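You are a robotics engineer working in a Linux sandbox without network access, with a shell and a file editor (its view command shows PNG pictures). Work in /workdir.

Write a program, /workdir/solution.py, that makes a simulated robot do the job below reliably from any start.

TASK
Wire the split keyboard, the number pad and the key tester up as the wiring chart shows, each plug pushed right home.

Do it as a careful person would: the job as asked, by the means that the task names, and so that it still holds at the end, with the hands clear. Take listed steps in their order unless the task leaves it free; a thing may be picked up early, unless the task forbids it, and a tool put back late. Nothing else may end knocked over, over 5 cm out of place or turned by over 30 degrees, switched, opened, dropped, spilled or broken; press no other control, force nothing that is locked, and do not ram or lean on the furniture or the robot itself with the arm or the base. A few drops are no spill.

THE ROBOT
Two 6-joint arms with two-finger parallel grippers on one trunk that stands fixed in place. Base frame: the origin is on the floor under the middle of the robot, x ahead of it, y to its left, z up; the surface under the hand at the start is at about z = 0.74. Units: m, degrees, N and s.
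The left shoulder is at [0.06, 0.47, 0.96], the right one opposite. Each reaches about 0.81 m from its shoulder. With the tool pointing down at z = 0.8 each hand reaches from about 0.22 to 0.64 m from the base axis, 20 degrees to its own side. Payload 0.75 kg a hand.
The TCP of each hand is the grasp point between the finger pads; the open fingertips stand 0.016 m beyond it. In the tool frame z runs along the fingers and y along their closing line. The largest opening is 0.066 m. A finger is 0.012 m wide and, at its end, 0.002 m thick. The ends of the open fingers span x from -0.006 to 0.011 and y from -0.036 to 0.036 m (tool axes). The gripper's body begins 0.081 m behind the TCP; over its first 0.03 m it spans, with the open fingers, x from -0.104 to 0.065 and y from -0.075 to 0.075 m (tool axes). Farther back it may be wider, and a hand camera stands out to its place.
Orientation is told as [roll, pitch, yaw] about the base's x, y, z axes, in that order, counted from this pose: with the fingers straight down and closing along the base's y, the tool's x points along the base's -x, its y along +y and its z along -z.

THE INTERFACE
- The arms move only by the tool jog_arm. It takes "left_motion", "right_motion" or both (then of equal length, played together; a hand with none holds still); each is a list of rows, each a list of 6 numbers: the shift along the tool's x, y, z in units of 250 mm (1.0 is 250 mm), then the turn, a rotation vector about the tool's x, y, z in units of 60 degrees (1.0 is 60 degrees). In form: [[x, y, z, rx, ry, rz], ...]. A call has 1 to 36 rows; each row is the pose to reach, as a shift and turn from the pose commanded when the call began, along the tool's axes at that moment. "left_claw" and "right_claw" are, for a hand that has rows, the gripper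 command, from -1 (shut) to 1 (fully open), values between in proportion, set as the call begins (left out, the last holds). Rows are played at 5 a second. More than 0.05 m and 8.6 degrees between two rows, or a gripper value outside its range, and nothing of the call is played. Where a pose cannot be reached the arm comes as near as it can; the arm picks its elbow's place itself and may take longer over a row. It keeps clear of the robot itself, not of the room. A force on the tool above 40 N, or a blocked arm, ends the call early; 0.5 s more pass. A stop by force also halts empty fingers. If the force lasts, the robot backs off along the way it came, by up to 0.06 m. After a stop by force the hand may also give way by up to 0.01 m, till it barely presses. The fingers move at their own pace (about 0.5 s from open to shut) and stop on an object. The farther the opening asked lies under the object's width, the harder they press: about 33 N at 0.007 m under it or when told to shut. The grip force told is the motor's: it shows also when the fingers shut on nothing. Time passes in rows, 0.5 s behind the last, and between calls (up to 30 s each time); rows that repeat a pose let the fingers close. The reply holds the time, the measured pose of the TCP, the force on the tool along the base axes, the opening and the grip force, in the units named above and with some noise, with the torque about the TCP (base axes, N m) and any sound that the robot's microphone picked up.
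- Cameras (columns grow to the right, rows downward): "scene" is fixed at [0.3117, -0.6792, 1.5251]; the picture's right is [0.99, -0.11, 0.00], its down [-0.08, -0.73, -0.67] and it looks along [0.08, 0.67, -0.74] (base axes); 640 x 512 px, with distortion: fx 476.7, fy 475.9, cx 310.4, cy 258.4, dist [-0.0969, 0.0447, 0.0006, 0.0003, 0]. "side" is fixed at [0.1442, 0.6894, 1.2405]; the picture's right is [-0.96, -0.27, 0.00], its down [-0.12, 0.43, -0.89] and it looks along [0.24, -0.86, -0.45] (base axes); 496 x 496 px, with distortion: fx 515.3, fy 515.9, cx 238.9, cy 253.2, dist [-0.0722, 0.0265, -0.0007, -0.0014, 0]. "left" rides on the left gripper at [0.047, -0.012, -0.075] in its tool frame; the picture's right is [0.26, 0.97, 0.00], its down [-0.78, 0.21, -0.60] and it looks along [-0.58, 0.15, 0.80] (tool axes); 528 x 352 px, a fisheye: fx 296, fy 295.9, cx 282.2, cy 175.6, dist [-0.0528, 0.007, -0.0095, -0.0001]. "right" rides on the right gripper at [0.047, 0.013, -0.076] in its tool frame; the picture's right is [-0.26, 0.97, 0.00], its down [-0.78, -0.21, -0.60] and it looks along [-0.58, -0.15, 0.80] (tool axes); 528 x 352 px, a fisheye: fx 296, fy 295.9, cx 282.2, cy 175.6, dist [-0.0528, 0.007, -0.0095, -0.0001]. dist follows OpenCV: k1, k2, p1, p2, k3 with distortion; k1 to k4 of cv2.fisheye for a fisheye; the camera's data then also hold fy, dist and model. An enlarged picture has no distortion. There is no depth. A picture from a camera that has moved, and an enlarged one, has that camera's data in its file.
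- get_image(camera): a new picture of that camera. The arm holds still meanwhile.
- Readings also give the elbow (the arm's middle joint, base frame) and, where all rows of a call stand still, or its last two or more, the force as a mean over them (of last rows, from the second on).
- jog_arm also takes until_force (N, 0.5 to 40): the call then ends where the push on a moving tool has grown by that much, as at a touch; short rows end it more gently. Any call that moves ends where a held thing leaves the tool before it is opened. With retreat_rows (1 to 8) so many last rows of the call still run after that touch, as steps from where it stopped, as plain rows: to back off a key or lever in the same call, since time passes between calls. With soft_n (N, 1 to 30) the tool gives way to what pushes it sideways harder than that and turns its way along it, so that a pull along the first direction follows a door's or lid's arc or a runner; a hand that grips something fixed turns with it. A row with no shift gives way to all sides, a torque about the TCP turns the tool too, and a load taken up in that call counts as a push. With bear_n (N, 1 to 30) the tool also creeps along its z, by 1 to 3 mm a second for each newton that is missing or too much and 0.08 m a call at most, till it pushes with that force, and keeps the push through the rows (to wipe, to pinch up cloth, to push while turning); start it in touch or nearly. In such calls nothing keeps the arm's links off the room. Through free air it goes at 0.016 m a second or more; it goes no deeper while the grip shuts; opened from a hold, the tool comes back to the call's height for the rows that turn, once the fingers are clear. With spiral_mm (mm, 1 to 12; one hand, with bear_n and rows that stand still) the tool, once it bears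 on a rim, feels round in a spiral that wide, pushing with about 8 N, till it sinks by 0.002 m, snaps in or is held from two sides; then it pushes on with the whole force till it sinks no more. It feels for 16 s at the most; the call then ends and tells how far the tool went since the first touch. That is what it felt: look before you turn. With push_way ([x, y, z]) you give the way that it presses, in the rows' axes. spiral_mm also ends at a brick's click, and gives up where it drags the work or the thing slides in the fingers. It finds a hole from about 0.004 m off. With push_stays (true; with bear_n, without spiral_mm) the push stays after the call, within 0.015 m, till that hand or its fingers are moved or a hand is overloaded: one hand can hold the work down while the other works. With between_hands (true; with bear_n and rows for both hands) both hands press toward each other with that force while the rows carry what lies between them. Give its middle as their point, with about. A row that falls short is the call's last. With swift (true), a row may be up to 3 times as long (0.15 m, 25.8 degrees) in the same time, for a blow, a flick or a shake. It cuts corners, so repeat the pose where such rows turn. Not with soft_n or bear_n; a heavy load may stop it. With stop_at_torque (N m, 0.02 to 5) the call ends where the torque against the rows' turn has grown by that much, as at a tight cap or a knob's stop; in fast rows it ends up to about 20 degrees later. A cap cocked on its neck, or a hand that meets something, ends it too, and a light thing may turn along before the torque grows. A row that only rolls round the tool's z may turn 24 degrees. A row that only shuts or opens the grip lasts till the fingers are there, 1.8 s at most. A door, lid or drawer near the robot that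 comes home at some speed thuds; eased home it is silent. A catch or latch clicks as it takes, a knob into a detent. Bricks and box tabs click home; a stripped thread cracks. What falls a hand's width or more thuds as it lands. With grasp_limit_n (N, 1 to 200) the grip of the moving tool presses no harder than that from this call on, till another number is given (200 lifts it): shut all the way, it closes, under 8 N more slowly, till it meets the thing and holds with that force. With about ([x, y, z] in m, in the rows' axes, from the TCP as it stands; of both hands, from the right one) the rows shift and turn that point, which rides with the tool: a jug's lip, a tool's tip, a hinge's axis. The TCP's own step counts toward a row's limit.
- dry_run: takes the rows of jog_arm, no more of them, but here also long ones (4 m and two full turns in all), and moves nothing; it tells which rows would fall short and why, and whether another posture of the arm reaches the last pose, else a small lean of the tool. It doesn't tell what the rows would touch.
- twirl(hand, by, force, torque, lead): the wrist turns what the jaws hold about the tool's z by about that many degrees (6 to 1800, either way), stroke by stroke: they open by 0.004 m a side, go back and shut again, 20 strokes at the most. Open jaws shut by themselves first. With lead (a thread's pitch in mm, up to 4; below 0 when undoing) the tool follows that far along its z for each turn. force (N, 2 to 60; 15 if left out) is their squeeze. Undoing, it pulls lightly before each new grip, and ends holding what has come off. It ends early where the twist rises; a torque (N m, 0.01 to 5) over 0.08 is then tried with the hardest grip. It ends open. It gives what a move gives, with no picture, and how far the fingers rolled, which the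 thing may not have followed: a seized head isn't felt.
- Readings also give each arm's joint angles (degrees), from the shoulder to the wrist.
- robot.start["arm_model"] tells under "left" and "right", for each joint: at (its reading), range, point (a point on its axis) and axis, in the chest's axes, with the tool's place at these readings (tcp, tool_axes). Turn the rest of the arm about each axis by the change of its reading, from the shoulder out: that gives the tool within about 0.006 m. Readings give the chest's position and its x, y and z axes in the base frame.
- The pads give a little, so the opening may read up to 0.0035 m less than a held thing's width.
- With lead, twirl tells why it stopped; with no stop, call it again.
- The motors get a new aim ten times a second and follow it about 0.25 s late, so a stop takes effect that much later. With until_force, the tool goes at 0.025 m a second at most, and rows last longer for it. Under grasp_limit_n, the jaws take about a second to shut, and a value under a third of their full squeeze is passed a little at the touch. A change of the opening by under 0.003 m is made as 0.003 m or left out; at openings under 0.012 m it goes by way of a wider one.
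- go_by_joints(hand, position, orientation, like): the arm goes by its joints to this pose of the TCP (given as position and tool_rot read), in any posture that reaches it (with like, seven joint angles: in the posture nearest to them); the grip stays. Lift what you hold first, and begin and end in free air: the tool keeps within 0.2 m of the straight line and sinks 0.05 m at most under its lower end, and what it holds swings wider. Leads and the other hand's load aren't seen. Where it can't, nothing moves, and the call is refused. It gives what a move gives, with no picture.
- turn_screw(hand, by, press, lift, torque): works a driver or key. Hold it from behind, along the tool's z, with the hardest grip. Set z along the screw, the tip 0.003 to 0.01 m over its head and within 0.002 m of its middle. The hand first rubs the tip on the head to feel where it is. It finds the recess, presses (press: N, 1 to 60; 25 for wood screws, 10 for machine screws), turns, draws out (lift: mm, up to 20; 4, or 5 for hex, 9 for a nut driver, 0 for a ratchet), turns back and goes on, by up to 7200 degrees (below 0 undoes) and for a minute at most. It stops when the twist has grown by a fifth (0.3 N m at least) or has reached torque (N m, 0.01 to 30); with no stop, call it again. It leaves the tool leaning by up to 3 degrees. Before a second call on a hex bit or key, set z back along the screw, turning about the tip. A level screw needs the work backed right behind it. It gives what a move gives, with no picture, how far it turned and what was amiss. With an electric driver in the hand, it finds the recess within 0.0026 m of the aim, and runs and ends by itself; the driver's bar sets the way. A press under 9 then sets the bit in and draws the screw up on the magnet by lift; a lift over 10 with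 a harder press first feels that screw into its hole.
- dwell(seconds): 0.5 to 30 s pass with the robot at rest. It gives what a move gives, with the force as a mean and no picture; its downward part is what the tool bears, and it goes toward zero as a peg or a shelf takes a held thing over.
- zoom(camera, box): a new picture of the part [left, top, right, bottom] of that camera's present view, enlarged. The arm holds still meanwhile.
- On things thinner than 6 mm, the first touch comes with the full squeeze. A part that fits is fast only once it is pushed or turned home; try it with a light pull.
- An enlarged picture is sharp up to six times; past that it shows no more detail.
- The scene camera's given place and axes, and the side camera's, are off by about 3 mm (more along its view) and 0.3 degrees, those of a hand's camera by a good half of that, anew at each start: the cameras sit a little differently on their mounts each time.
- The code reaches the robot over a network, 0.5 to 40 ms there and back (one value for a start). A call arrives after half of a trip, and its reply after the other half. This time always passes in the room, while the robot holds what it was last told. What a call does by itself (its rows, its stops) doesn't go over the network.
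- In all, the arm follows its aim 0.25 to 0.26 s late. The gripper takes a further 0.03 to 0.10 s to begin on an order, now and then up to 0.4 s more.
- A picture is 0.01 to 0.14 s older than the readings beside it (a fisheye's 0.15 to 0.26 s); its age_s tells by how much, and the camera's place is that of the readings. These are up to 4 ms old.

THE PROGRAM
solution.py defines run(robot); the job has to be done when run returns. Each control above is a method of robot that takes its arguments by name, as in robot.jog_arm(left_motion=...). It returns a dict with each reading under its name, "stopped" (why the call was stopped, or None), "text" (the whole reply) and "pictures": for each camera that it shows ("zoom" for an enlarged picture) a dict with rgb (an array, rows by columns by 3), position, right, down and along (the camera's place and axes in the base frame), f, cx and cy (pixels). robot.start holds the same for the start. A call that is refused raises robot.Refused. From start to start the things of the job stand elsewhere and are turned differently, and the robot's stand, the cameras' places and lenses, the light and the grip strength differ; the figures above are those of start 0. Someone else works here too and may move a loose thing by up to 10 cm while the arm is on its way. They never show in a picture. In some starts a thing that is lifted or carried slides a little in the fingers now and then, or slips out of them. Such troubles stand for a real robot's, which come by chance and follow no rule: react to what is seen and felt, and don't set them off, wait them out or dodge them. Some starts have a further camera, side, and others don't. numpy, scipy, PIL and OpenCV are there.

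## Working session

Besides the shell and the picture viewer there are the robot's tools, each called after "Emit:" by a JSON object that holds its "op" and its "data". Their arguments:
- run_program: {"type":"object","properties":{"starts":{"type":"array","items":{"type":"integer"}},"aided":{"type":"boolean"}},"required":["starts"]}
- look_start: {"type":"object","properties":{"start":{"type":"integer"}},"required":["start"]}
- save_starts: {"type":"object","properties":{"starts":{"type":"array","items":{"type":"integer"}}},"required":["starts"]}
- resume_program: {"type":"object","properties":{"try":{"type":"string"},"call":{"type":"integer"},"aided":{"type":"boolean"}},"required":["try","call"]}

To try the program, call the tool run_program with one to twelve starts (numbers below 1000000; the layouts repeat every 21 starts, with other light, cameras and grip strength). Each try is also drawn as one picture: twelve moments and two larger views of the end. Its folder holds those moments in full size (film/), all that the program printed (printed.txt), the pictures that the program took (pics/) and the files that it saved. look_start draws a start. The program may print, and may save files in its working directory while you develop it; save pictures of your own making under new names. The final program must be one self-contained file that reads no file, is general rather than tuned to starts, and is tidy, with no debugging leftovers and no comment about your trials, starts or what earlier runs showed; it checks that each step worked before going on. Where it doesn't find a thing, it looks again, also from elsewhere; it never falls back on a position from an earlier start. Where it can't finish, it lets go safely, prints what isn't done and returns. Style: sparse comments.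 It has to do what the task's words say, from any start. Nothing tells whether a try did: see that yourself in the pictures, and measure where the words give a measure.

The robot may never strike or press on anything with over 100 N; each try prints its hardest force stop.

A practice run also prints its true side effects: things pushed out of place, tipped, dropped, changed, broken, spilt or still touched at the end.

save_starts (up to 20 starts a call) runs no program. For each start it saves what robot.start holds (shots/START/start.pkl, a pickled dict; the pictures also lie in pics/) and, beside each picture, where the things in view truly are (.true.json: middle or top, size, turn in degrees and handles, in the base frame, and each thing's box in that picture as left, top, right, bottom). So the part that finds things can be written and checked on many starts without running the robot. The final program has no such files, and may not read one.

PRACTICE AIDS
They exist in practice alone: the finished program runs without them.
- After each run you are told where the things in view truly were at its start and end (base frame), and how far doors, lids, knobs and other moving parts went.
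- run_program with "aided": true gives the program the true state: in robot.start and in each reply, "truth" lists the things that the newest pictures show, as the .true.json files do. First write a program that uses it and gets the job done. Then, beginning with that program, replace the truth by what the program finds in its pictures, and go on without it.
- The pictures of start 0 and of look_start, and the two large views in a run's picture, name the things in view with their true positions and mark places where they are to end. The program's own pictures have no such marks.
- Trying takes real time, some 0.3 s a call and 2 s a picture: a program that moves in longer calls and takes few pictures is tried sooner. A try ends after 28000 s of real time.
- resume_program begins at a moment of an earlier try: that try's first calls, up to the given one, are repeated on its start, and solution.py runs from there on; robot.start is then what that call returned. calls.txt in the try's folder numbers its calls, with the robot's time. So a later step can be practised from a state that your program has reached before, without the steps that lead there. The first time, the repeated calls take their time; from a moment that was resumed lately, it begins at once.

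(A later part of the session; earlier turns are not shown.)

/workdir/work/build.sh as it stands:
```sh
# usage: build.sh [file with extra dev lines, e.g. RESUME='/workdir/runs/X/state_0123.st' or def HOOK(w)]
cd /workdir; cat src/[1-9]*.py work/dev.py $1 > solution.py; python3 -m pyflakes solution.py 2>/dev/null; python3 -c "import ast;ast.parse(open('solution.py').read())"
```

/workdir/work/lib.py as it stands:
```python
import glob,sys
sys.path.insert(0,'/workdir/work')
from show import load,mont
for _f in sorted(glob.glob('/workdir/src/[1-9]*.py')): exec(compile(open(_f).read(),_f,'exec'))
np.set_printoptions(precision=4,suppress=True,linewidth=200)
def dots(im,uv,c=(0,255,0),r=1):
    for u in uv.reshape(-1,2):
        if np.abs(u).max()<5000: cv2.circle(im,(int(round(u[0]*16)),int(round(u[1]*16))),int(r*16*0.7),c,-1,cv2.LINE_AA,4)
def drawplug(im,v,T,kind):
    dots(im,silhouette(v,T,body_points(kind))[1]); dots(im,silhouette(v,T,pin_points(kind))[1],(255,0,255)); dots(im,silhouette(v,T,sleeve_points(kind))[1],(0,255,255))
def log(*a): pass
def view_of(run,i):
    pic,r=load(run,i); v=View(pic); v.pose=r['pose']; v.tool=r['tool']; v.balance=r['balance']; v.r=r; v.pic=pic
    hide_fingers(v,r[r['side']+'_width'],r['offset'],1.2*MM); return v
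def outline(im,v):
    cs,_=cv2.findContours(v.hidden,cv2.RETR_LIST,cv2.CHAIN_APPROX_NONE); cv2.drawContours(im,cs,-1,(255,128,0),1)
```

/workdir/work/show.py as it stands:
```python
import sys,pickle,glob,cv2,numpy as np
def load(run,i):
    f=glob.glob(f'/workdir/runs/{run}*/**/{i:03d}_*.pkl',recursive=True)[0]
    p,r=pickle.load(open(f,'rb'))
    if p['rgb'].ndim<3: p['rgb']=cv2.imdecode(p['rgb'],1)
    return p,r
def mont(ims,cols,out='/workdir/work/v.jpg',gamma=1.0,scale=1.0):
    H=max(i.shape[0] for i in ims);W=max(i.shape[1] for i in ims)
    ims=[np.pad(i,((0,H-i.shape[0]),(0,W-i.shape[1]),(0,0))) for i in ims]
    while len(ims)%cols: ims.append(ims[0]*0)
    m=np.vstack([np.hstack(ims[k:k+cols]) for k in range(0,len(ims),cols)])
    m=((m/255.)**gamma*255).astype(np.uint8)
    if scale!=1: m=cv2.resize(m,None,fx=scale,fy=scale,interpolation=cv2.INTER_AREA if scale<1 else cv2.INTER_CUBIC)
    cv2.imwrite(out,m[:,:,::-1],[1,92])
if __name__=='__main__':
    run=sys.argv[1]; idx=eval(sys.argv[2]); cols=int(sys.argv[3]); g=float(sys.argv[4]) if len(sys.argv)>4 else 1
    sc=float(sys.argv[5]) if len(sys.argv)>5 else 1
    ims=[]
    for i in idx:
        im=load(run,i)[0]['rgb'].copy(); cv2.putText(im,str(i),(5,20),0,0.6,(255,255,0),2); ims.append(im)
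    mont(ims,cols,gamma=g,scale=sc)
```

```bash
cd /workdir; sed -n 1,75p runs/019_start14/log.txt | cut -c1-130 | grep -v "^pic [0-9] " | sed -n 1,64p; python3 work/show.py 019_start14 "[0,1,2,10,11,12,14,15]" 4 0.8 0.6
```

```text
ROUND 0 call 0
    cand barrel [535.7 311.9 771.6] [4.3 -3.7 -6. ] 0.90 1.00 0.95 1.00
  sockets barrel [532.9 309.1 766.5] -6.0 [-2.3 2.5 -0.1]
    cand barrel [530. 226.9 769.8] [1.6 -2.2 -7.6] 0.90 1.00 0.96 1.00
    cand barrel [551.8 303.2 772.6] [2. -2.4 -4.7] 0.89 1.00 0.95 1.00
  sockets barrel [528.4 225.9 766.5] -7.6 barrel [550.3 302.1 767.5] -4.7 [-3.3 4. -0.2]
    cand barrel [545.9 223. 769.6] [0.7 -1.4 -6.2] 0.90 1.00 0.95 1.00
    cand usb_a [535.7 139.8 769.2] [0.4 -1.5 -6.8] 0.88 1.00 0.94 1.00
    cand usb_a [540.6 181.4 769.5] [0.7 -1.5 -6.2] 0.87 1.00 0.93 1.00
  sockets barrel [545.  222.7 766.5] -6.2 usb_a [534.8 139.5 766.6] -6.8 usb_a [539.6 181.1 766.7] -6.2 [-3.5 4.9 -0.2]
    cand usb_c [516.7 53.4 755.7] [-0.2 -1.5 -10.2] 0.89 1.00 0.95 1.00
    cand usb_a [557.9 180.6 768.1] [0.3 -0.8 -5.3] 0.87 1.00 0.93 1.00
    cand usb_a [553. 138.7 768.3] [0.3 -1. -5.2] 0.85 1.00 0.93 1.00
  sockets usb_c [515.9  53.4 753.8] -10.2 usb_a [557.2 180.6 765.7] -5.3 usb_a [552.3 138.7 766. ] -5.2 [-3.5 5.5 -0.2]
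    cand usb_c [532.3 54.3 755.3] [0.1 -1.6 -8.7] 0.89 1.00 0.94 1.00
  sockets usb_c [531.1  54.5 752.5] -8.7 [-3.4 6.5 -0.2]
  sockets [0. 0. 0.]
  sockets [0. 0. 0.]
    cand jack [536. -165.9 750.9] [0.4 -0.3 8. ] 0.85 1.00 0.95 1.00
  sockets jack [535.8 -166.2  750.2] 8.0 [-0.3 0.1 -0. ]
    cand jack [521.1 -82.8 750.8] [-0.1 -0.1 7.3] 0.86 1.00 0.95 1.00
    cand jack [542.4 -166.2 749.4] [-0.4 0.4 7.5] 0.84 1.00 0.95 1.00
  sockets jack [521.2 -82.6 751.1] 7.3 jack [542.5 -166.   749.5] 7.5 [-0.1 0.1 -0. ]
    cand usb_c [516.2 -7.3 751.5] [-0. 0.2 7.5] 0.88 1.00 0.94 1.00
    cand jack [528.1 -81.8 750.2] [-0.4 0.5 7. ] 0.84 1.00 0.95 1.00
  sockets usb_c [516.4  -7.1 752.1] 7.5 jack [528.4 -81.6 750.7] 7.0 [0. -0.1 -0. ]
pic 10 call 27 t 37
    cand barrel [545.9 330.1 768.7] [2.5 2.5 -4.4] 0.46 1.00 0.94 0.97
  sockets barrel [546.9 329.  769. ] -4.4 [-6.1 4.2 -0.4]
pic 11 call 30 t 40
  sockets [-6.1 4.2 -0.4]
pic 12 call 32 t 42
  sockets [-6.1 4.2 -0.4]
pic 13 call 34 t 43
  sockets [-6.1 4.2 -0.4]
pic 14 call 36 t 44
  sockets [-6.1 4.2 -0.4]
pic 15 call 38 t 46
  sockets [-6.1 4.2 -0.4]
pic 16 call 40 t 48
  sockets [-6.1 4.2 -0.4]
pic 17 call 42 t 49
  sockets [-6.1 4.2 -0.4]
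SETBACK power pack OUT is not as it was
ROUND 1 call 42
pic 18 call 44 t 52
    cand barrel [531.9 300.8 765.9] [-1.8 -0. -5.8] 0.89 1.00 0.95 1.00
  sockets barrel [532.  302.  764.9] -5.8 [-4.9 4.1 -0.3]
pic 19 call 46 t 54
    cand barrel [529.1 223.7 768.3] [-1.2 -1.1 -8.5] 0.90 1.00 0.96 1.00
    cand barrel [550.1 298.5 766.9] [-0.8 -0.9 -4.8] 0.89 1.00 0.95 1.00
  sockets barrel [528.6 224.4 766. ] -8.5 barrel [549.6 299.2 765.3] -4.8 [-4.3 4.6 -0.3]
pic 20 call 48 t 57
    cand barrel [546.3 222.8 766.9] [-0.5 -0.9 -7.1] 0.90 1.00 0.95 1.00
    cand usb_a [534.7 139.8 768.1] [-0.6 -1.2 -7.4] 0.86 1.00 0.94 1.00
    cand usb_a [540.2 181.3 767.6] [-0.4 -1. -7.1] 0.86 1.00 0.94 1.00
  sockets barrel [545.7 223.2 765.1] -7.1 usb_a [534.1 140.2 765.9] -7.4 usb_a [539.7 181.6 765.6] -7.1 [-3.9 5.2 -0.2]
pic 21 call 50 t 59
    cand usb_c [515.7 53.2 755.5] [-0.7 -1.3 -10.2] 0.90 1.00 0.95 1.00
    cand usb_a [552. 140.1 767.4] [-0. -0.7 -5.9] 0.85 1.00 0.93 1.00
    cand usb_a [557.1 181.8 766.9] [-0.2 -0.6 -6.1] 0.80 1.00 0.93 1.00
  sockets usb_c [515.2  53.5 753.9] -10.2 usb_a [551.6 140.4 765.8] -5.9 usb_a [556.6 182.1 765.6] -6.1 [-3.7 5.7 -0.2]
pic 22 call 52 t 62
    cand usb_c [531.8 55.5 755.2] [0.1 -1.3 -8.4] 0.89 1.00 0.94 1.00
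```

View /workdir/work/v.jpg

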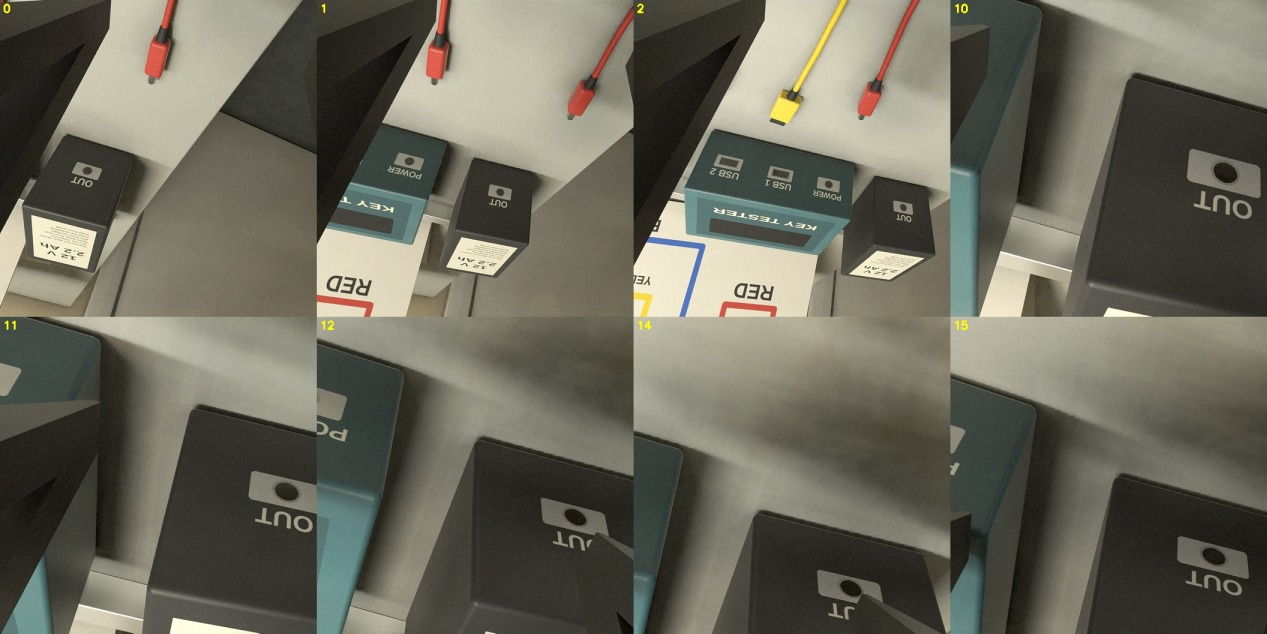

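```bash
cd /workdir && awk '/^pic 65 /,/^pic 76 /' runs/019_start10/log.txt | grep -vE "cand|glide" | cut -c1-150; awk '/^pic 91 /,/^pic 96 /' runs/019_start10/log.txt | grep -vE "cand|glide" | cut -c1-150; cd work; python3 - <<'E'
from lib import *
for i in (66,67,68,69,70,71,92,93,94,95,124,125,135,136,137):
    p,r=load('019_start10',i); s=r['side']
    print(i,s,np.array(r[s+'_position'])*1e3,r[s+'_tool_rot'],r[s+'_joint angles'],r[s+'_contact_force'])
E
python3 show.py 019_start10 "[67,68,69,70,93,94,136,137]" 4 0.8 0.55
```

```text
pic 65 call 282 t 340
  plug blue usb_a [375.7 -228.4 739.8] [0.6 0.8 3. ] 1.80 0.47
  plug blue usb_c [376. -230.3 739. ] [0.5 0.8 -1.1] 1.80 0.89
  plug green jack [420. -362.6 740.4] [0. 2.8 1. ] 1.77 0.98
JOB number pad USB [443.7 -3.2 741.3] [1.4 1.3 -0. ] 2.73 right -20 0.0 0
pic 66 call 284 t 344
  sockets usb_c [493.5 -10.4 756.2] 2.0 [2.7 2.6 0.1]
pic 67 call 287 t 347
  plug yellow usb_c [414.2 8.3 745.7] [-0.8 -3.8 -172.3] 1.41 0.71
pic 68 call 289 t 351
pic 69 call 290 t 351
SETBACK the yellow plug does not show from near by
ROUND 4 call 290
pic 70 call 293 t 354
  plug blue usb_a [394.4 -60.3 736.8] [-5.5 -0.2 -8.8] 1.58 0.78
  plug blue usb_c [392. -56.9 744.6] [0.9 1.9 -7.4] 1.58 0.56
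  plug yellow usb_c [444.3 -10.8 741.1] [-3.3 -0.6 0. ] 1.80 0.93
  plug yellow usb_c [497.6 71.8 745.3] [0.1 0.2 90.9] 1.43 0.43
pic 71 call 296 t 358
  plug blue usb_a [392.6 -232.2 744.6] [5.7 -0.9 -3. ] 1.60 0.73
  plug blue usb_c [392.8 -230.5 745.4] [2.8 -0.1 -3.2] 1.60 0.86
  plug blue usb_a [221.2 -115.8 747.9] [-2. -1.7 84.7] 1.33 0.31
  plug blue usb_c [223.8 -116.4 748.1] [-0.1 -2.1 81.6] 1.33 0.35
  plug blue usb_a [238.2 -175.9 743.3] [1.5 -2.1 -71.7] 1.31 0.38
  plug green jack [434.8 -257.7 746.1] [1.4 -1.7 4.4] 1.59 0.89
  plug green jack [435.1 -269.5 740.8] [0.8 1.3 -3.8] 1.46 0.91
  plug green jack [367.5 -258.1 741.4] [-0.3 0.8 176.3] 1.31 0.47
pic 72 call 299 t 364
  plug green jack [443.3 -349.7 738.5] [4.3 2.1 -0.9] 1.41 0.87
  plug green jack [436.4 -330.6 746. ] [0.5 -1.6 11.2] 1.13 0.60
JOB number pad USB [444.3 -10.8 741.1] [-3.3 -0.6 0. ] 2.70 right -20 0.0 0
   [301 jog_arm t=367.2] stops so far: 1, the hardest at 46 N stopped in row 9 (right hand): the force on the tool passed its limit at 46 N (the readi
SETBACK the hand was stopped on its way
ROUND 5 call 301
pic 73 call 305 t 374
  plug blue usb_a [392.1 -58.4 736.9] [-6.3 -0.1 -8.9] 1.74 0.79
  plug blue usb_c [389.8 -54.8 744.5] [-0. 1.7 -7.6] 1.74 0.56
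  plug yellow usb_c [442.1 -9.1 740.8] [-2.9 -0.6 -0.4] 1.80 0.89
  plug yellow usb_c [511.4 59.2 747.2] [-1.1 -3.6 -9.1] 1.47 0.58
pic 74 call 309 t 381
  plug blue usb_a [384.3 -229.5 741. ] [-0.1 2.3 -1.1] 1.80 0.51
  plug blue usb_c [385.6 -232.8 737.6] [-4.4 0.5 -2.4] 1.80 0.85
  plug blue usb_a [354.5 -45.2 745.3] [0.2 0.8 174.6] 1.34 0.19
  plug blue usb_c [356. -41.3 746.2] [0.1 0.2 178.4] 1.34 0.31
  plug green jack [426.3 -260.9 741. ] [-1.3 3.3 0.3] 1.77 0.63
pic 75 call 312 t 385
  plug blue usb_a [372.5 -232.8 739.3] [-0.4 2.2 -4.5] 1.80 0.54
  plug blue usb_c [373.2 -229.7 737.7] [5.6 1.1 -0.4] 1.80 0.94
  plug green jack [416.5 -362.5 739.5] [-4.4 3.6 0.3] 1.74 0.98
  plug green jack [414. -260.4 741.7] [1.8 3.1 2.8] 1.52 0.98
JOB number pad USB [442.1 -9.1 740.8] [-2.9 -0.6 -0.4] 2.66 right -20 0.0 0
pic 76 call 315 t 390
pic 91 call 368 t 452
  sockets usb_a [497.4 120.8 766.3] -5.0 [-3.9 1.4 0. ]
pic 92 call 371 t 456
pic 93 call 373 t 458
  plug blue usb_a [403.9 -47.3 741.6] [-0.3 -0.9 -7.6] 1.80 0.87
pic 94 call 375 t 460
  plug blue usb_a [403.2 -43.4 741.8] [0. -1.3 -8.5] 1.07 0.59
  strands 212 0.0 0 [0. -1.3 -8.5]
  down [-16.2 27.3 3. ] [-7.8 11.3 17. ]
  grip 0.0 16.0
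SETBACK the blue plug was not gripped cleanly
ROUND 7 call 383
pic 95 call 386 t 474
pic 96 call 389 t 479
66 right [455.5 -14.8 800.5] [-3.2, -20.3, 2.9] [54.9, 55.4, 0.0, 52.8, -20.1, 63.0, 60.3] [-3.2, -3.7, 0.4]
67 right [394.4 -42.6 815.9] [-3.5, -21.9, 1.2] [59.3, 42.0, 0.0, 76.3, -25.0, 55.4, 71.9] [1.4, 2.3, 0.2]
68 right [393.5 -37.3 812.3] [3.2, -21.7, -92.3] [57.3, 70.1, 0.0, 21.5, -14.0, 105.2, 147.3] [1.4, 1.5, 0.1]
69 right [393.5 -37.3 812.3] [3.2, -21.7, -92.3] [57.3, 70.1, 0.0, 21.5, -14.0, 105.2, 147.3] [1.4, 1.5, 0.1]
70 left [ 318.6   52.9 1012.5] [3.9, 3.4, 0.4] [57.9, 32.2, 0.0, 52.2, 0.9, 100.8, 58.2] [-2.3, 2.9, -2.0]
71 right [422.2 -53.3 824.4] [-2.2, -22.3, -74.2] [54.6, 70.8, 0.0, 17.9, -16.4, 106.7, 126.6] [-0.6, -1.8, -1.4]
92 left [314.4  38.4 814.9] [3.3, -21.6, -1.6] [67.7, 36.5, 0.0, 87.0, -26.4, 53.7, 82.0] [-1.8, 3.3, 0.2]
93 left [297.5  -0.3 835.8] [3.0, -21.8, -1.7] [71.1, 39.5, 0.0, 76.7, -24.6, 61.2, 81.5] [-0.3, 1.6, 1.4]
94 left [360.8  -7.  771.4] [3.4, -21.0, -8.6] [64.4, 50.3, 0.0, 69.3, -24.1, 53.7, 69.7] [-1.2, 3.6, 1.2]
95 left [291.6  42.9 965. ] [8.7, 6.0, 0.2] [61.1, 35.4, 0.0, 56.3, 1.1, 98.8, 60.9] [-1.0, 2.1, -1.2]
124 left [313.5  31.7 810.8] [3.6, -19.4, -19.9] [66.4, 35.1, 0.0, 90.0, -23.1, 46.3, 61.9] [0.0, 0.6, 0.8]
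125 left [342.   -9.3 760.8] [3.6, -19.5, -19.2] [65.4, 48.8, 0.0, 74.3, -22.4, 48.0, 60.6] [0.0, 0.6, 0.0]
135 left [336.8  35.4 782.7] [4.7, -11.1, 2.0] [62.1, 44.8, 0.0, 75.8, -13.9, 59.6, 71.6] [0.0, -0.5, 0.8]
136 left [359.6   7.1 759.2] [4.4, -11.7, 1.3] [61.5, 53.7, 0.0, 63.1, -13.9, 62.5, 69.6] [-7.0, 7.4, 23.2]
137 left [304.1   0.6 976.9] [4.7, 5.1, 0.9] [61.6, 45.5, 0.0, 35.5, 2.5, 105.7, 62.8] [3.4, -5.4, 1.0]
```

View /workdir/work/v.jpg

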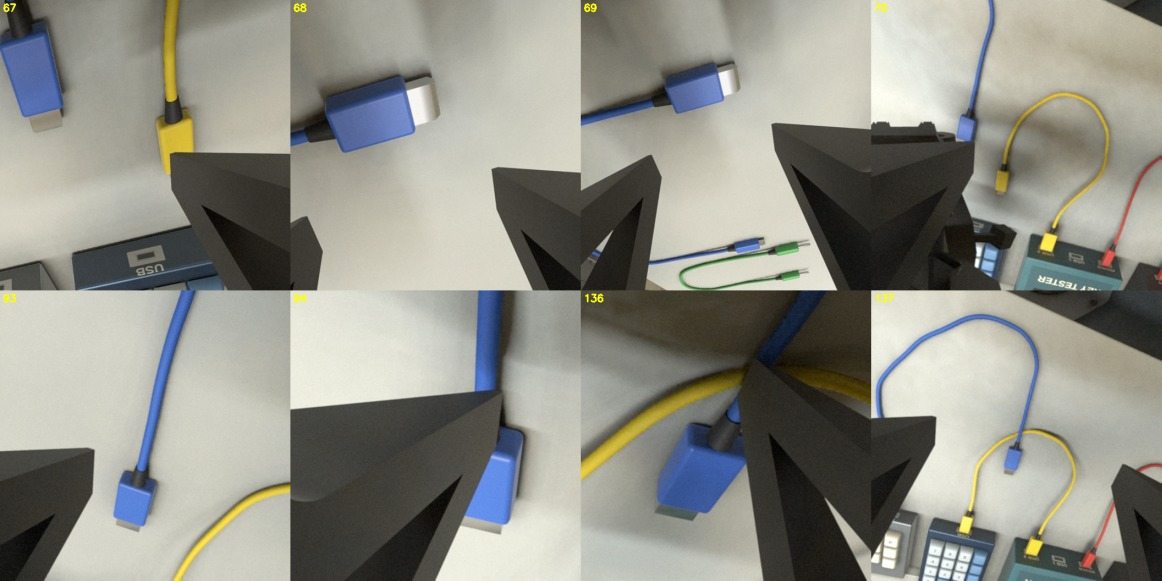

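```bash
cd /workdir && wc -l src/*.py work/dev.py work/build.sh
```

```text
  167 src/10_geometry.py
  143 src/20_sockets.py
  226 src/30_plugs.py
  155 src/40_arm.py
   71 src/50_rig.py
  759 src/60_job.py
   58 work/dev.py
    2 work/build.sh
 1581 total
```

```bash
cd /workdir && cat src/10_geometry.py src/40_arm.py src/50_rig.py work/dev.py work/build.sh
```

```text
from collections import Counter
from itertools import permutations, product

import cv2
import numpy as np
from scipy.ndimage import gaussian_filter1d
from scipy.spatial.transform import Rotation

MM = 1e-3
TABLE = 0.74
EYE = np.eye(3)
UP = EYE[2]
FINGERS_DOWN = np.diag([-1.0, 1.0, -1.0])
inv = np.linalg.inv
norm = np.linalg.norm


def frame(R=EYE, p=(0, 0, 0)):
    T = np.eye(4)
    T[:3, :3], T[:3, 3] = R, p
    return T


def shift(x=0.0, y=0.0, z=0.0):
    return frame(p=(x, y, z))


def turned(vector):
    return cv2.Rodrigues(np.array(vector, float))[0]


def turn_of(R):
    return Rotation.from_matrix(R).as_rotvec()


def euler(roll=0.0, pitch=0.0, yaw=0.0):
    return Rotation.from_euler('xyz', [roll, pitch, yaw], degrees=True).as_matrix()


def angles(T):
    return Rotation.from_matrix(T[:3, :3]).as_euler('xyz', degrees=True)


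def heading(T):
    return float(np.degrees(np.arctan2(T[1, 0], T[0, 0])))


def level(T):
    return frame(euler(yaw=heading(T)), T[:3, 3])


def carry(T, points):
    return np.asarray(points, float) @ T[:3, :3].T + T[:3, 3]


def gap(A, B):
    """Shift and turn from A to B, in A's axes."""
    D = inv(A) @ B
    return np.r_[D[:3, 3], turn_of(D[:3, :3])]


def stepped(T, step):
    return T @ frame(turned(step[3:]), step[:3])


def spread(mm, degrees):
    return np.r_[np.ones(3) * mm * MM, np.ones(3) * np.radians(degrees)]


def unit(v):
    return v / (norm(v, axis=-1, keepdims=True) + 1e-12)


def sample(image, uv, outside=0.0):
    uv = uv.astype(np.float32)
    return cv2.remap(image, uv[..., 0], uv[..., 1], cv2.INTER_LINEAR, borderValue=(outside,) * 3)


class View:
    """A picture with its camera. pose is the camera's frame: x right, y down, z along."""

    def __init__(self, picture):
        self.rgb = np.asarray(picture['rgb'], np.float32)
        self.size = np.array(self.rgb.shape[1::-1])
        axes = np.array([picture['right'], picture['down'], picture['along']], float).T
        self.pose = frame(Rotation.from_matrix(axes).as_matrix(), picture['position'])
        self.f = np.array([picture['f'], picture.get('fy', picture['f'])], float)
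        self.centre = np.array([picture['cx'], picture['cy']], float)
        self.model, self.dist = picture.get('model'), picture.get('dist')
        self.hidden = np.zeros(self.rgb.shape[:2], np.uint8)

    def lens(self, points):
        x, y, z = np.moveaxis(np.asarray(points, float), -1, 0)
        k = self.dist
        if self.model == 'fisheye':
            r = np.hypot(x, y) + 1e-12
            a = np.minimum(np.arctan2(r, z), 1.15)
            gain = a * (1 + k[0] * a**2 + k[1] * a**4 + k[2] * a**6 + k[3] * a**8) / r
            x, y = x * gain, y * gain
        else:
            z = np.maximum(z, MM)
            x, y = x / z, y / z
            if self.model and k is not None:
                r = np.minimum(x * x + y * y, 1.0)
                gain = 1 + k[0] * r + k[1] * r**2 + k[4] * r**3
                x, y = (x * gain + 2 * k[2] * x * y + k[3] * (r + 2 * x * x),
                        y * gain + 2 * k[3] * x * y + k[2] * (r + 2 * y * y))
        return np.stack([x, y], -1) * self.f + self.centre

    def pixels(self, points, T=np.eye(4)):
        return self.lens(carry(inv(self.pose) @ T, points))

    def scale(self, T):
        """Pixels a millimetre at T."""
        return self.f[0] * MM / max(carry(inv(self.pose), T[:3, 3])[2], 0.02)

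    def hide(self, outline, margin=0, mask=None):
        mask = self.hidden if mask is None else mask
        hull = cv2.convexHull(np.clip(outline, -5000, 5000).round().astype(np.int32))
        cv2.fillConvexPoly(mask, hull, 1)
        if margin >= 1:
            cv2.polylines(mask, [hull], True, 1, int(2 * margin))

    def shows(self, uv, mask=None):
        mask = self.hidden if mask is None else mask
        inside = ((uv >= 3) & (uv <= self.size - 4)).all(-1)
        ij = np.clip(uv.round(), 0, self.size - 1).astype(int)
        return inside & (mask[ij[..., 1], ij[..., 0]] == 0)


def find_edges(image, uv, normals, reach):
    """Where the image falls most steeply along each normal: offset (px) and height of the fall."""
    step = 0.5
    offsets = np.arange(-reach - 4, reach + 4.01, step)
    profile = sample(image, uv[:, None] + normals[:, None] * offsets[:, None], np.nan)
    slope = -np.nan_to_num(gaussian_filter1d(profile, 1.1 / step, axis=1, order=1, truncate=3)) / step
    favour = np.where(np.abs(offsets) <= reach, 1 - 0.4 * (offsets / reach)**2, 0)
    k = np.clip((slope * favour).argmax(1), 1, len(offsets) - 2)
    rows = np.arange(len(k))
    for _ in range(2):
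        k = np.clip(k + np.stack([slope[rows, k + d] for d in (-1, 0, 1)]).argmax(0) - 1, 1, len(offsets) - 2)
    a, b, c = (slope[rows, k + d] for d in (-1, 0, 1))
    peak = (b >= a) & (b >= c) & (b > 0)
    return offsets[k] + step * np.clip(0.5 * (a - c) / (a - 2 * b + c - 1e-9), -1, 1), 3.5 * b * peak


def fit_pose(view, T, match, reaches, prior, leeway):
    """Moves T till its outline lies on the edges that match(T, reach) finds; gives T and the share that fits."""
    share = 0.0
    for reach in reaches:
        points, found, normals, good = match(T, reach)
        if good.sum() < 10:
            return T, 0.0
        points, found, normals = points[good], found[good], normals[good]
        tolerance = max(0.6, reach / 4)
        for k in range(5):
            here = view.pixels(points, T)
            miss = ((found - here) * normals).sum(1)
            J = np.stack([((view.pixels(points, stepped(T, 1e-6 * e)) - here) * normals).sum(1) / 1e-6
                          for e in np.eye(6)], 1)
            width = tolerance * (3, 2, 1, 1, 1)[k]
            weight = 1 / (1 + (miss / width)**2)**2 / (1.5 * tolerance)**2
            H = J.T @ (J * weight[:, None]) + np.diag(leeway**-2.0)
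            T = stepped(T, np.linalg.solve(H, J.T @ (weight * miss) + gap(T, prior) / leeway**2))
        miss = ((found - view.pixels(points, T)) * normals).sum(1)
        share = (np.abs(miss) < max(1.0, 0.12 * view.scale(T))).sum() / len(good)
    return T, share


JOINTS = [0, 1, 3, 4, 5, 6]
STIFFNESS = np.degrees([1.35, 5.0, 4.0, 1.15, 2.35, 1.0])  # N m a radian
PAD = np.array([2.5, 0, 11.0]) * MM
PAD_GIVE = 1.1 * MM
WIDE_OPEN = 0.066


def tool_axes(pitch=0.0, yaw=0.0):
    return euler(0, pitch, yaw) @ FINGERS_DOWN


class Arm:
    """One arm. A joint lags its command by sag + or - friction; both are learnt from free moves and fed forward."""

    def __init__(self, rig, side):
        self.rig, self.side = rig, side
        self.sign = 1 if side == 'left' else -1
        model, chest = rig.reply['arm_model'][side], np.array(rig.reply['chest position'])
        self.q0 = np.radians(model['at'])[JOINTS]
        self.limits = np.radians(model['range'])[JOINTS]
        self.pivots = np.array(model['point'])[JOINTS] + chest
        self.axes = unit(np.array(model['axis'])[JOINTS])
        self.home = frame(Rotation.from_matrix(np.array(model['tool_axes']).T).as_matrix(), model['tcp'] + chest)
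        self.command, self.aim, self.anchored = self.reading(), self.q0.copy(), False
        self.lag = np.radians([[0, 0.2], [-1.0, 0.7], [-0.6, 0.35], [0, 0.25], [0, 0.2], [0, 0.35]])
        self.doubt = np.array([np.diag(np.radians([0.6, 0.2])**2)] * 6)
        self.twist = EYE

    def value(self, name):
        return self.rig.reply[f'{self.side}_{name}']

    def reading(self):
        return frame(euler(*self.value('tool_rot')) @ FINGERS_DOWN, self.value('position'))

    def pose(self):
        """The reading, with the tilt that the camera has shown taken out."""
        T = self.reading()
        return frame(self.twist @ T[:3, :3], T[:3, 3])

    def as_read(self, T):
        return frame(self.twist.T @ T[:3, :3], T[:3, 3])

    def forward(self, q):
        T, axes, pivots = np.eye(4), [], []
        for axis, pivot, angle in zip(self.axes, self.pivots, q - self.q0):
            axes.append(T[:3, :3] @ axis)
            pivots.append(carry(T, pivot))
            R = turned(axis * angle)
            T = T @ frame(R, pivot - R @ pivot)
        T = T @ self.home
        return T, np.vstack([np.cross(axes, T[:3, 3] - pivots).T, np.transpose(axes)])

    def solve(self, T, q):
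        q = q.copy()
        for _ in range(40):
            here, J = self.forward(q)
            miss = np.r_[T[:3, 3] - here[:3, 3], cv2.Rodrigues(T[:3, :3] @ here[:3, :3].T)[0].ravel()]
            if np.abs(miss).max() < 2e-5:
                break
            step = np.linalg.solve(J.T @ J + 1e-5 * np.eye(6), J.T @ miss)
            q += step * min(1, 0.3 / np.abs(step).max())
            q[2] = max(q[2], 0.1)
        return q

    def joints(self):
        return self.solve(self.reading(), np.radians(self.value('joint angles'))[JOINTS])

    def strain(self, goal):
        """How near a goal is to a stretched elbow, a straight wrist or a joint's end; infinite where it is out of reach."""
        T = self.as_read(goal)
        q = self.solve(T, self.q0)
        _, _, elbow, forearm, wrist, _ = np.degrees(q)
        room = np.degrees(np.minimum(q - self.limits[:, 0], self.limits[:, 1] - q)).min()
        if norm(gap(self.forward(q)[0], T)) > 1e-3 or room < 2.5 or elbow < 18 or wrist < 8 or abs(forearm) > 100:
            return np.inf
        return (max(0, 42 - elbow) / 12)**2 + (max(0, 26 - wrist) / 8)**2 + (max(0, 8 - room) / 3)**2

    def play(self, poses, claw=None, rest=3, pace=0.04):
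        """Runs the command through these poses and lets the arm come to rest; False if it was stopped."""
        path = [self.command]
        for T in poses:
            start, step = path[-1], gap(path[-1], T)
            count = int(max(norm(step[:3]) / pace, np.degrees(norm(step[3:])) / 7)) + 1
            path += [stepped(start, step * (k + 1) / count) for k in range(count)]
        path = path[1:] + path[-1:] * rest
        grip = {} if claw is None else {self.side + '_claw': float(np.clip(2 * claw / WIDE_OPEN - 1, -1, 1))}
        for k in range(0, len(path), 36):
            part = path[k:k + 36]
            rows = [(gap(self.command, T) / np.repeat([0.25, np.pi / 3], 3)).tolist() for T in part]
            self.rig.call('jog_arm', **{self.side + '_motion': rows}, **grip)
            self.command = part[-1]
            if self.rig.reply['stopped']:
                self.command, self.aim, self.anchored = self.reading(), self.joints(), False
                return False
        return True

    def grip(self, opening):
        self.play([self.command], claw=opening, rest=2)

    def learn(self, before, way):
        q = self.joints()
        lead, moved = self.aim - q, q - before
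        travel = norm(moved[:3])
        for j in range(6):
            self.doubt[j] += np.diag(np.radians([0.05, 0.015])**2 + (travel * np.array([0.02, 0.002]))**2)
            h = np.array([1.0, way[j]])
            surprise = lead[j] - h @ self.lag[j]
            if way[j] and (moved[j] * way[j] > np.radians(0.08) or surprise * way[j] > 0):
                gain = self.doubt[j] @ h / (h @ self.doubt[j] @ h + np.radians(0.1)**2)
                self.lag[j] += gain * np.clip(surprise, -0.02, 0.02)
                self.doubt[j] -= np.outer(gain, h @ self.doubt[j])
        self.lag[:, 1] = np.clip(self.lag[:, 1], np.radians(0.08), np.radians(2))

    def step(self, goal, via=(), force=None, **options):
        """Moves to a goal. With force, the move is in touch, and the pads press with that force on top of it."""
        q = start = self.joints()
        path = []
        for T in via:
            q = self.solve(self.as_read(T), q)
            path.append(self.forward(q + self.lag[:, 0])[0])
        end = self.solve(self.as_read(goal), q)
        way = np.sign(end - q) * (np.abs(end - q) > np.radians([0.05, 0.05, 0.05, 0.15, 0.15, 0.15]))
        self.aim = end + self.lag[:, 0] + way * self.lag[:, 1]
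        if force is not None:
            T, J = self.forward(end)
            self.aim += J.T @ np.r_[force, np.cross(T[:3, :3] @ PAD, force)] / STIFFNESS
        done = self.play(path + [self.forward(self.aim)[0]], **options)
        if done and force is None and not via and norm(end - start) < 0.5:
            self.learn(start, way)
        return done

    def nudge(self, point, goal, learn=True):
        """Brings a point of the tool to a goal with the three big joints, while the wrist stays as it is."""
        q = self.joints()
        T, J = self.forward(q)
        here = carry(self.pose(), point)
        need = np.linalg.solve(J[:3, :3] + np.cross(J[3:, :3].T, here - T[:3, 3]).T, goal - here)
        way = np.r_[np.sign(need) * (np.abs(need) > np.radians(0.025)), 0, 0, 0]
        self.aim = q + np.r_[need, 0, 0, 0] + self.lag[:, 0] + way * self.lag[:, 1]
        done = self.play([self.forward(self.aim)[0]])
        if done and learn:
            self.learn(q, way)
        return done

    def anchor(self, goal):
        """Goes to a pose in free air by the joints, after which the command is known outright."""
        try:
            self.rig.call('go_by_joints', hand=self.side, position=goal[:3, 3].tolist(),
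                          orientation=angles(goal[:3, :3] @ FINGERS_DOWN).tolist(),
                          like=np.insert(np.degrees(self.solve(goal, self.q0)), 2, 0).tolist())
        except self.rig.robot.Refused:
            return
        self.command, self.anchored = goal, not self.rig.reply['stopped']


# Corners of a finger's inner face in the tool frame (x, z), and the finger's thickness there, in mm.
FINGER = np.array([[-3, 16.5, 2.5], [8.5, 16.5, 2.5], [-9, -20, 24], [20, -20, 24], [-16, -62, 45], [30, -62, 45]])
FINGER_LEAN = 0.075
HAND = np.array([[x, y, z] for x, z, half in ((-104, -81, 75), (65, -81, 75), (62, -66, 35), (80, -110, 75))
                 for y in (-half, 0, half)]) * MM


def finger_points(side, opening, offset=0.0, margin=0.0):
    x, z, thickness = FINGER.T * MM
    inner = np.c_[x, offset + side * (opening / 2 - margin + FINGER_LEAN * (z.max() - z)), z]
    cloud = np.vstack([inner, inner + np.outer(side * (thickness + 2 * margin), EYE[1])])
    return (cloud[:, None] + cloud[None]).reshape(-1, 3) / 2


def hand_points(opening):
    return np.vstack([HAND, finger_points(-1, opening), finger_points(1, opening)])


def in_fingers(tool, opening, points, outer=False):
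    """Which points lie between the fingers or under their tips; with outer, also those under their backs."""
    x, y, z = carry(inv(tool), points).T / MM
    low, high, thickness = (np.interp(-z, -FINGER[::2, 1], part) for part in (FINGER[::2, 0], FINGER[1::2, 0], FINGER[::2, 2]))
    return (x > low - 2) & (x < high + 2) & (np.abs(y) < opening / 2 / MM + (thickness + 1 if outer else 3))


def hide_fingers(view, opening, offset, margin):
    view.hidden[:] = 0
    for side in (-1, 1):
        view.hide(view.pixels(finger_points(side, opening, offset, margin), view.tool))


def box_points(T, back, front, half_width, half_height):
    return carry(T, (CORNERS * [(front - back) / 2, half_width, half_height] + [(back + front) / 2, 0, 0]) * MM)


class Rig:
    """The robot with its two arms and their cameras."""

    def __init__(self, robot):
        self.robot, self.reply, self.snaps, self.pops = robot, dict(robot.start), 0, 0
        self.arms = [Arm(self, side) for side in ('left', 'right')]
        for arm in self.arms:
            arm.wide = wide = View(robot.start['pictures'][arm.side])
            arm.camera, arm.finger_offset = inv(arm.reading()) @ wide.pose, 0.0
            table = np.c_[patch(300, 440, -60, 60, 4) * MM + [0, arm.pose()[1, 3]], np.full(36 * 31, TABLE)]
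            white = np.median(sample(wide.rgb, wide.pixels(table)[None])[0], axis=0) + 1
            arm.balance = np.clip(white.mean() / white, 0.75, 1.3).astype(np.float32)

    def call(self, name, **arguments):
        reply = getattr(self.robot, name)(**arguments)
        self.reply = {**self.reply, 'stopped': None, **reply}
        heard = ' '.join(line for line in reply['text'].splitlines() if line.startswith('heard'))
        self.snaps += 'snap' in heard or 'click' in heard
        self.pops += 'pop' in heard
        return reply

    def look(self, arm, points):
        """The hand camera's picture, enlarged to these points."""
        uv = arm.wide.lens(carry(inv(arm.pose() @ arm.camera), points))
        half = int(np.clip(np.ptp(uv, axis=0).max() / 2 + 6, 44, min(arm.wide.size) / 2 - 1))
        middle = np.clip((uv.min(0) + uv.max(0)) / 2, half, arm.wide.size - half).astype(int)
        box = np.r_[middle - half, middle + half].tolist()
        picture = self.call('zoom', camera=arm.side, box=box)['pictures']['zoom']
        view = View(picture)
        view.tool, view.balance = arm.pose(), arm.balance
        view.pose = view.tool @ arm.camera
        hide_fingers(view, arm.value('width'), arm.finger_offset, 1.2 * MM)
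        log('pic', keep(picture, view, self, arm))
        return view


import pickle, time
_log = open('log.txt', 'w')
np.set_printoptions(precision=1, suppress=True, linewidth=200)
def log(*a):
    print(' '.join(' '.join(str(x).split()) if not isinstance(x, str) else x for x in a).replace('[ ', '['), file=_log, flush=True)
_n = [0]
def keep(picture, view, rig, arm):
    d = {k: v for k, v in rig.reply.items() if k not in ('pictures', 'arm_model')}
    d.update(pose=view.pose, tool=view.tool, balance=view.balance, side=arm.side, offset=arm.finger_offset)
    p = dict(picture); p['rgb'] = cv2.imencode('.jpg', np.asarray(picture['rgb']), [1, 97, cv2.IMWRITE_JPEG_SAMPLING_FACTOR, cv2.IMWRITE_JPEG_SAMPLING_FACTOR_444])[1]
    pickle.dump((p, d), open('%03d_%s.pkl' % (_n[0], arm.side), 'wb'))
    _n[0] += 1
    return '%d call %d t %.0f' % (_n[0] - 1, _calls[0], rig.reply['time'])
_call = Rig.call
_calls = [0]
_last = {}
def _logged(self, name, **kw):
    _calls[0] += 1
    r = _call(self, name, **kw)
    extra = [l for l in r['text'].split('\n') if not l.startswith(('left', 'right', 'chest', 'time', 'every row', 'truth')) and not (l.startswith('stops so far') and not r.get('stopped'))]
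    if extra and name not in ('zoom', 'get_image'): log('   [%d %s t=%.1f]' % (_calls[0], name, self.reply['time']), *[e[:200] for e in extra])
    return r
Rig.call = _logged
_advance = Wiring.advance
def _dumping(self):
    robot, self.rig.robot, look, self.look = self.rig.robot, None, self.look, None
    plain = lambda o, skip=(): {k: v for k, v in vars(o).items() if k not in skip}
    if RESUME and not _last.get('resumed'):
        _last['resumed'] = 1
        d = pickle.load(open(RESUME, 'rb'))
        vars(self).update(d['w']); vars(self.rig).update(d['rig'])
        for o, v in zip(self.sockets + self.arms, d['s'] + d['a']): vars(o).update(v)
    else:
        pickle.dump(dict(w=plain(self, ('rig', 'arms', 'look', 'sockets', 'loose', 'held')), s=[plain(s) for s in self.sockets],
                         a=[plain(a, ('rig', 'wide')) for a in self.arms], rig=dict(snaps=self.rig.snaps, pops=self.rig.pops)), open('state_%04d.st' % _calls[0], 'wb'))
    self.rig.robot, self.look = robot, look
    log('ROUND', self.rounds, 'call', _calls[0])
    HOOK(self)
    return _advance(self)
Wiring.advance = _dumping
_rig_init = Rig.__init__
def _resuming(self, robot):
    if RESUME:
        class R: pass
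        first = pickle.load(open(RESUME.rsplit('/', 1)[0] + '/first.st', 'rb'))
        r = R(); r.start = first
        _rig_init(self, r)
        self.robot, self.reply = robot, {**first, **robot.start}
        _calls[0] = int(RESUME[-7:-3])
    else:
        first = dict(robot.start)
        _rig_init(self, robot)
    pickle.dump({k: v for k, v in first.items() if k != 'truth'}, open('first.st', 'wb'))
Rig.__init__ = _resuming
RESUME = None
def HOOK(w): pass
# usage: build.sh [file with extra dev lines, e.g. RESUME='/workdir/runs/X/state_0123.st' or def HOOK(w)]
cd /workdir; cat src/[1-9]*.py work/dev.py $1 > solution.py; python3 -m pyflakes solution.py 2>/dev/null; python3 -c "import ast;ast.parse(open('solution.py').read())"
```

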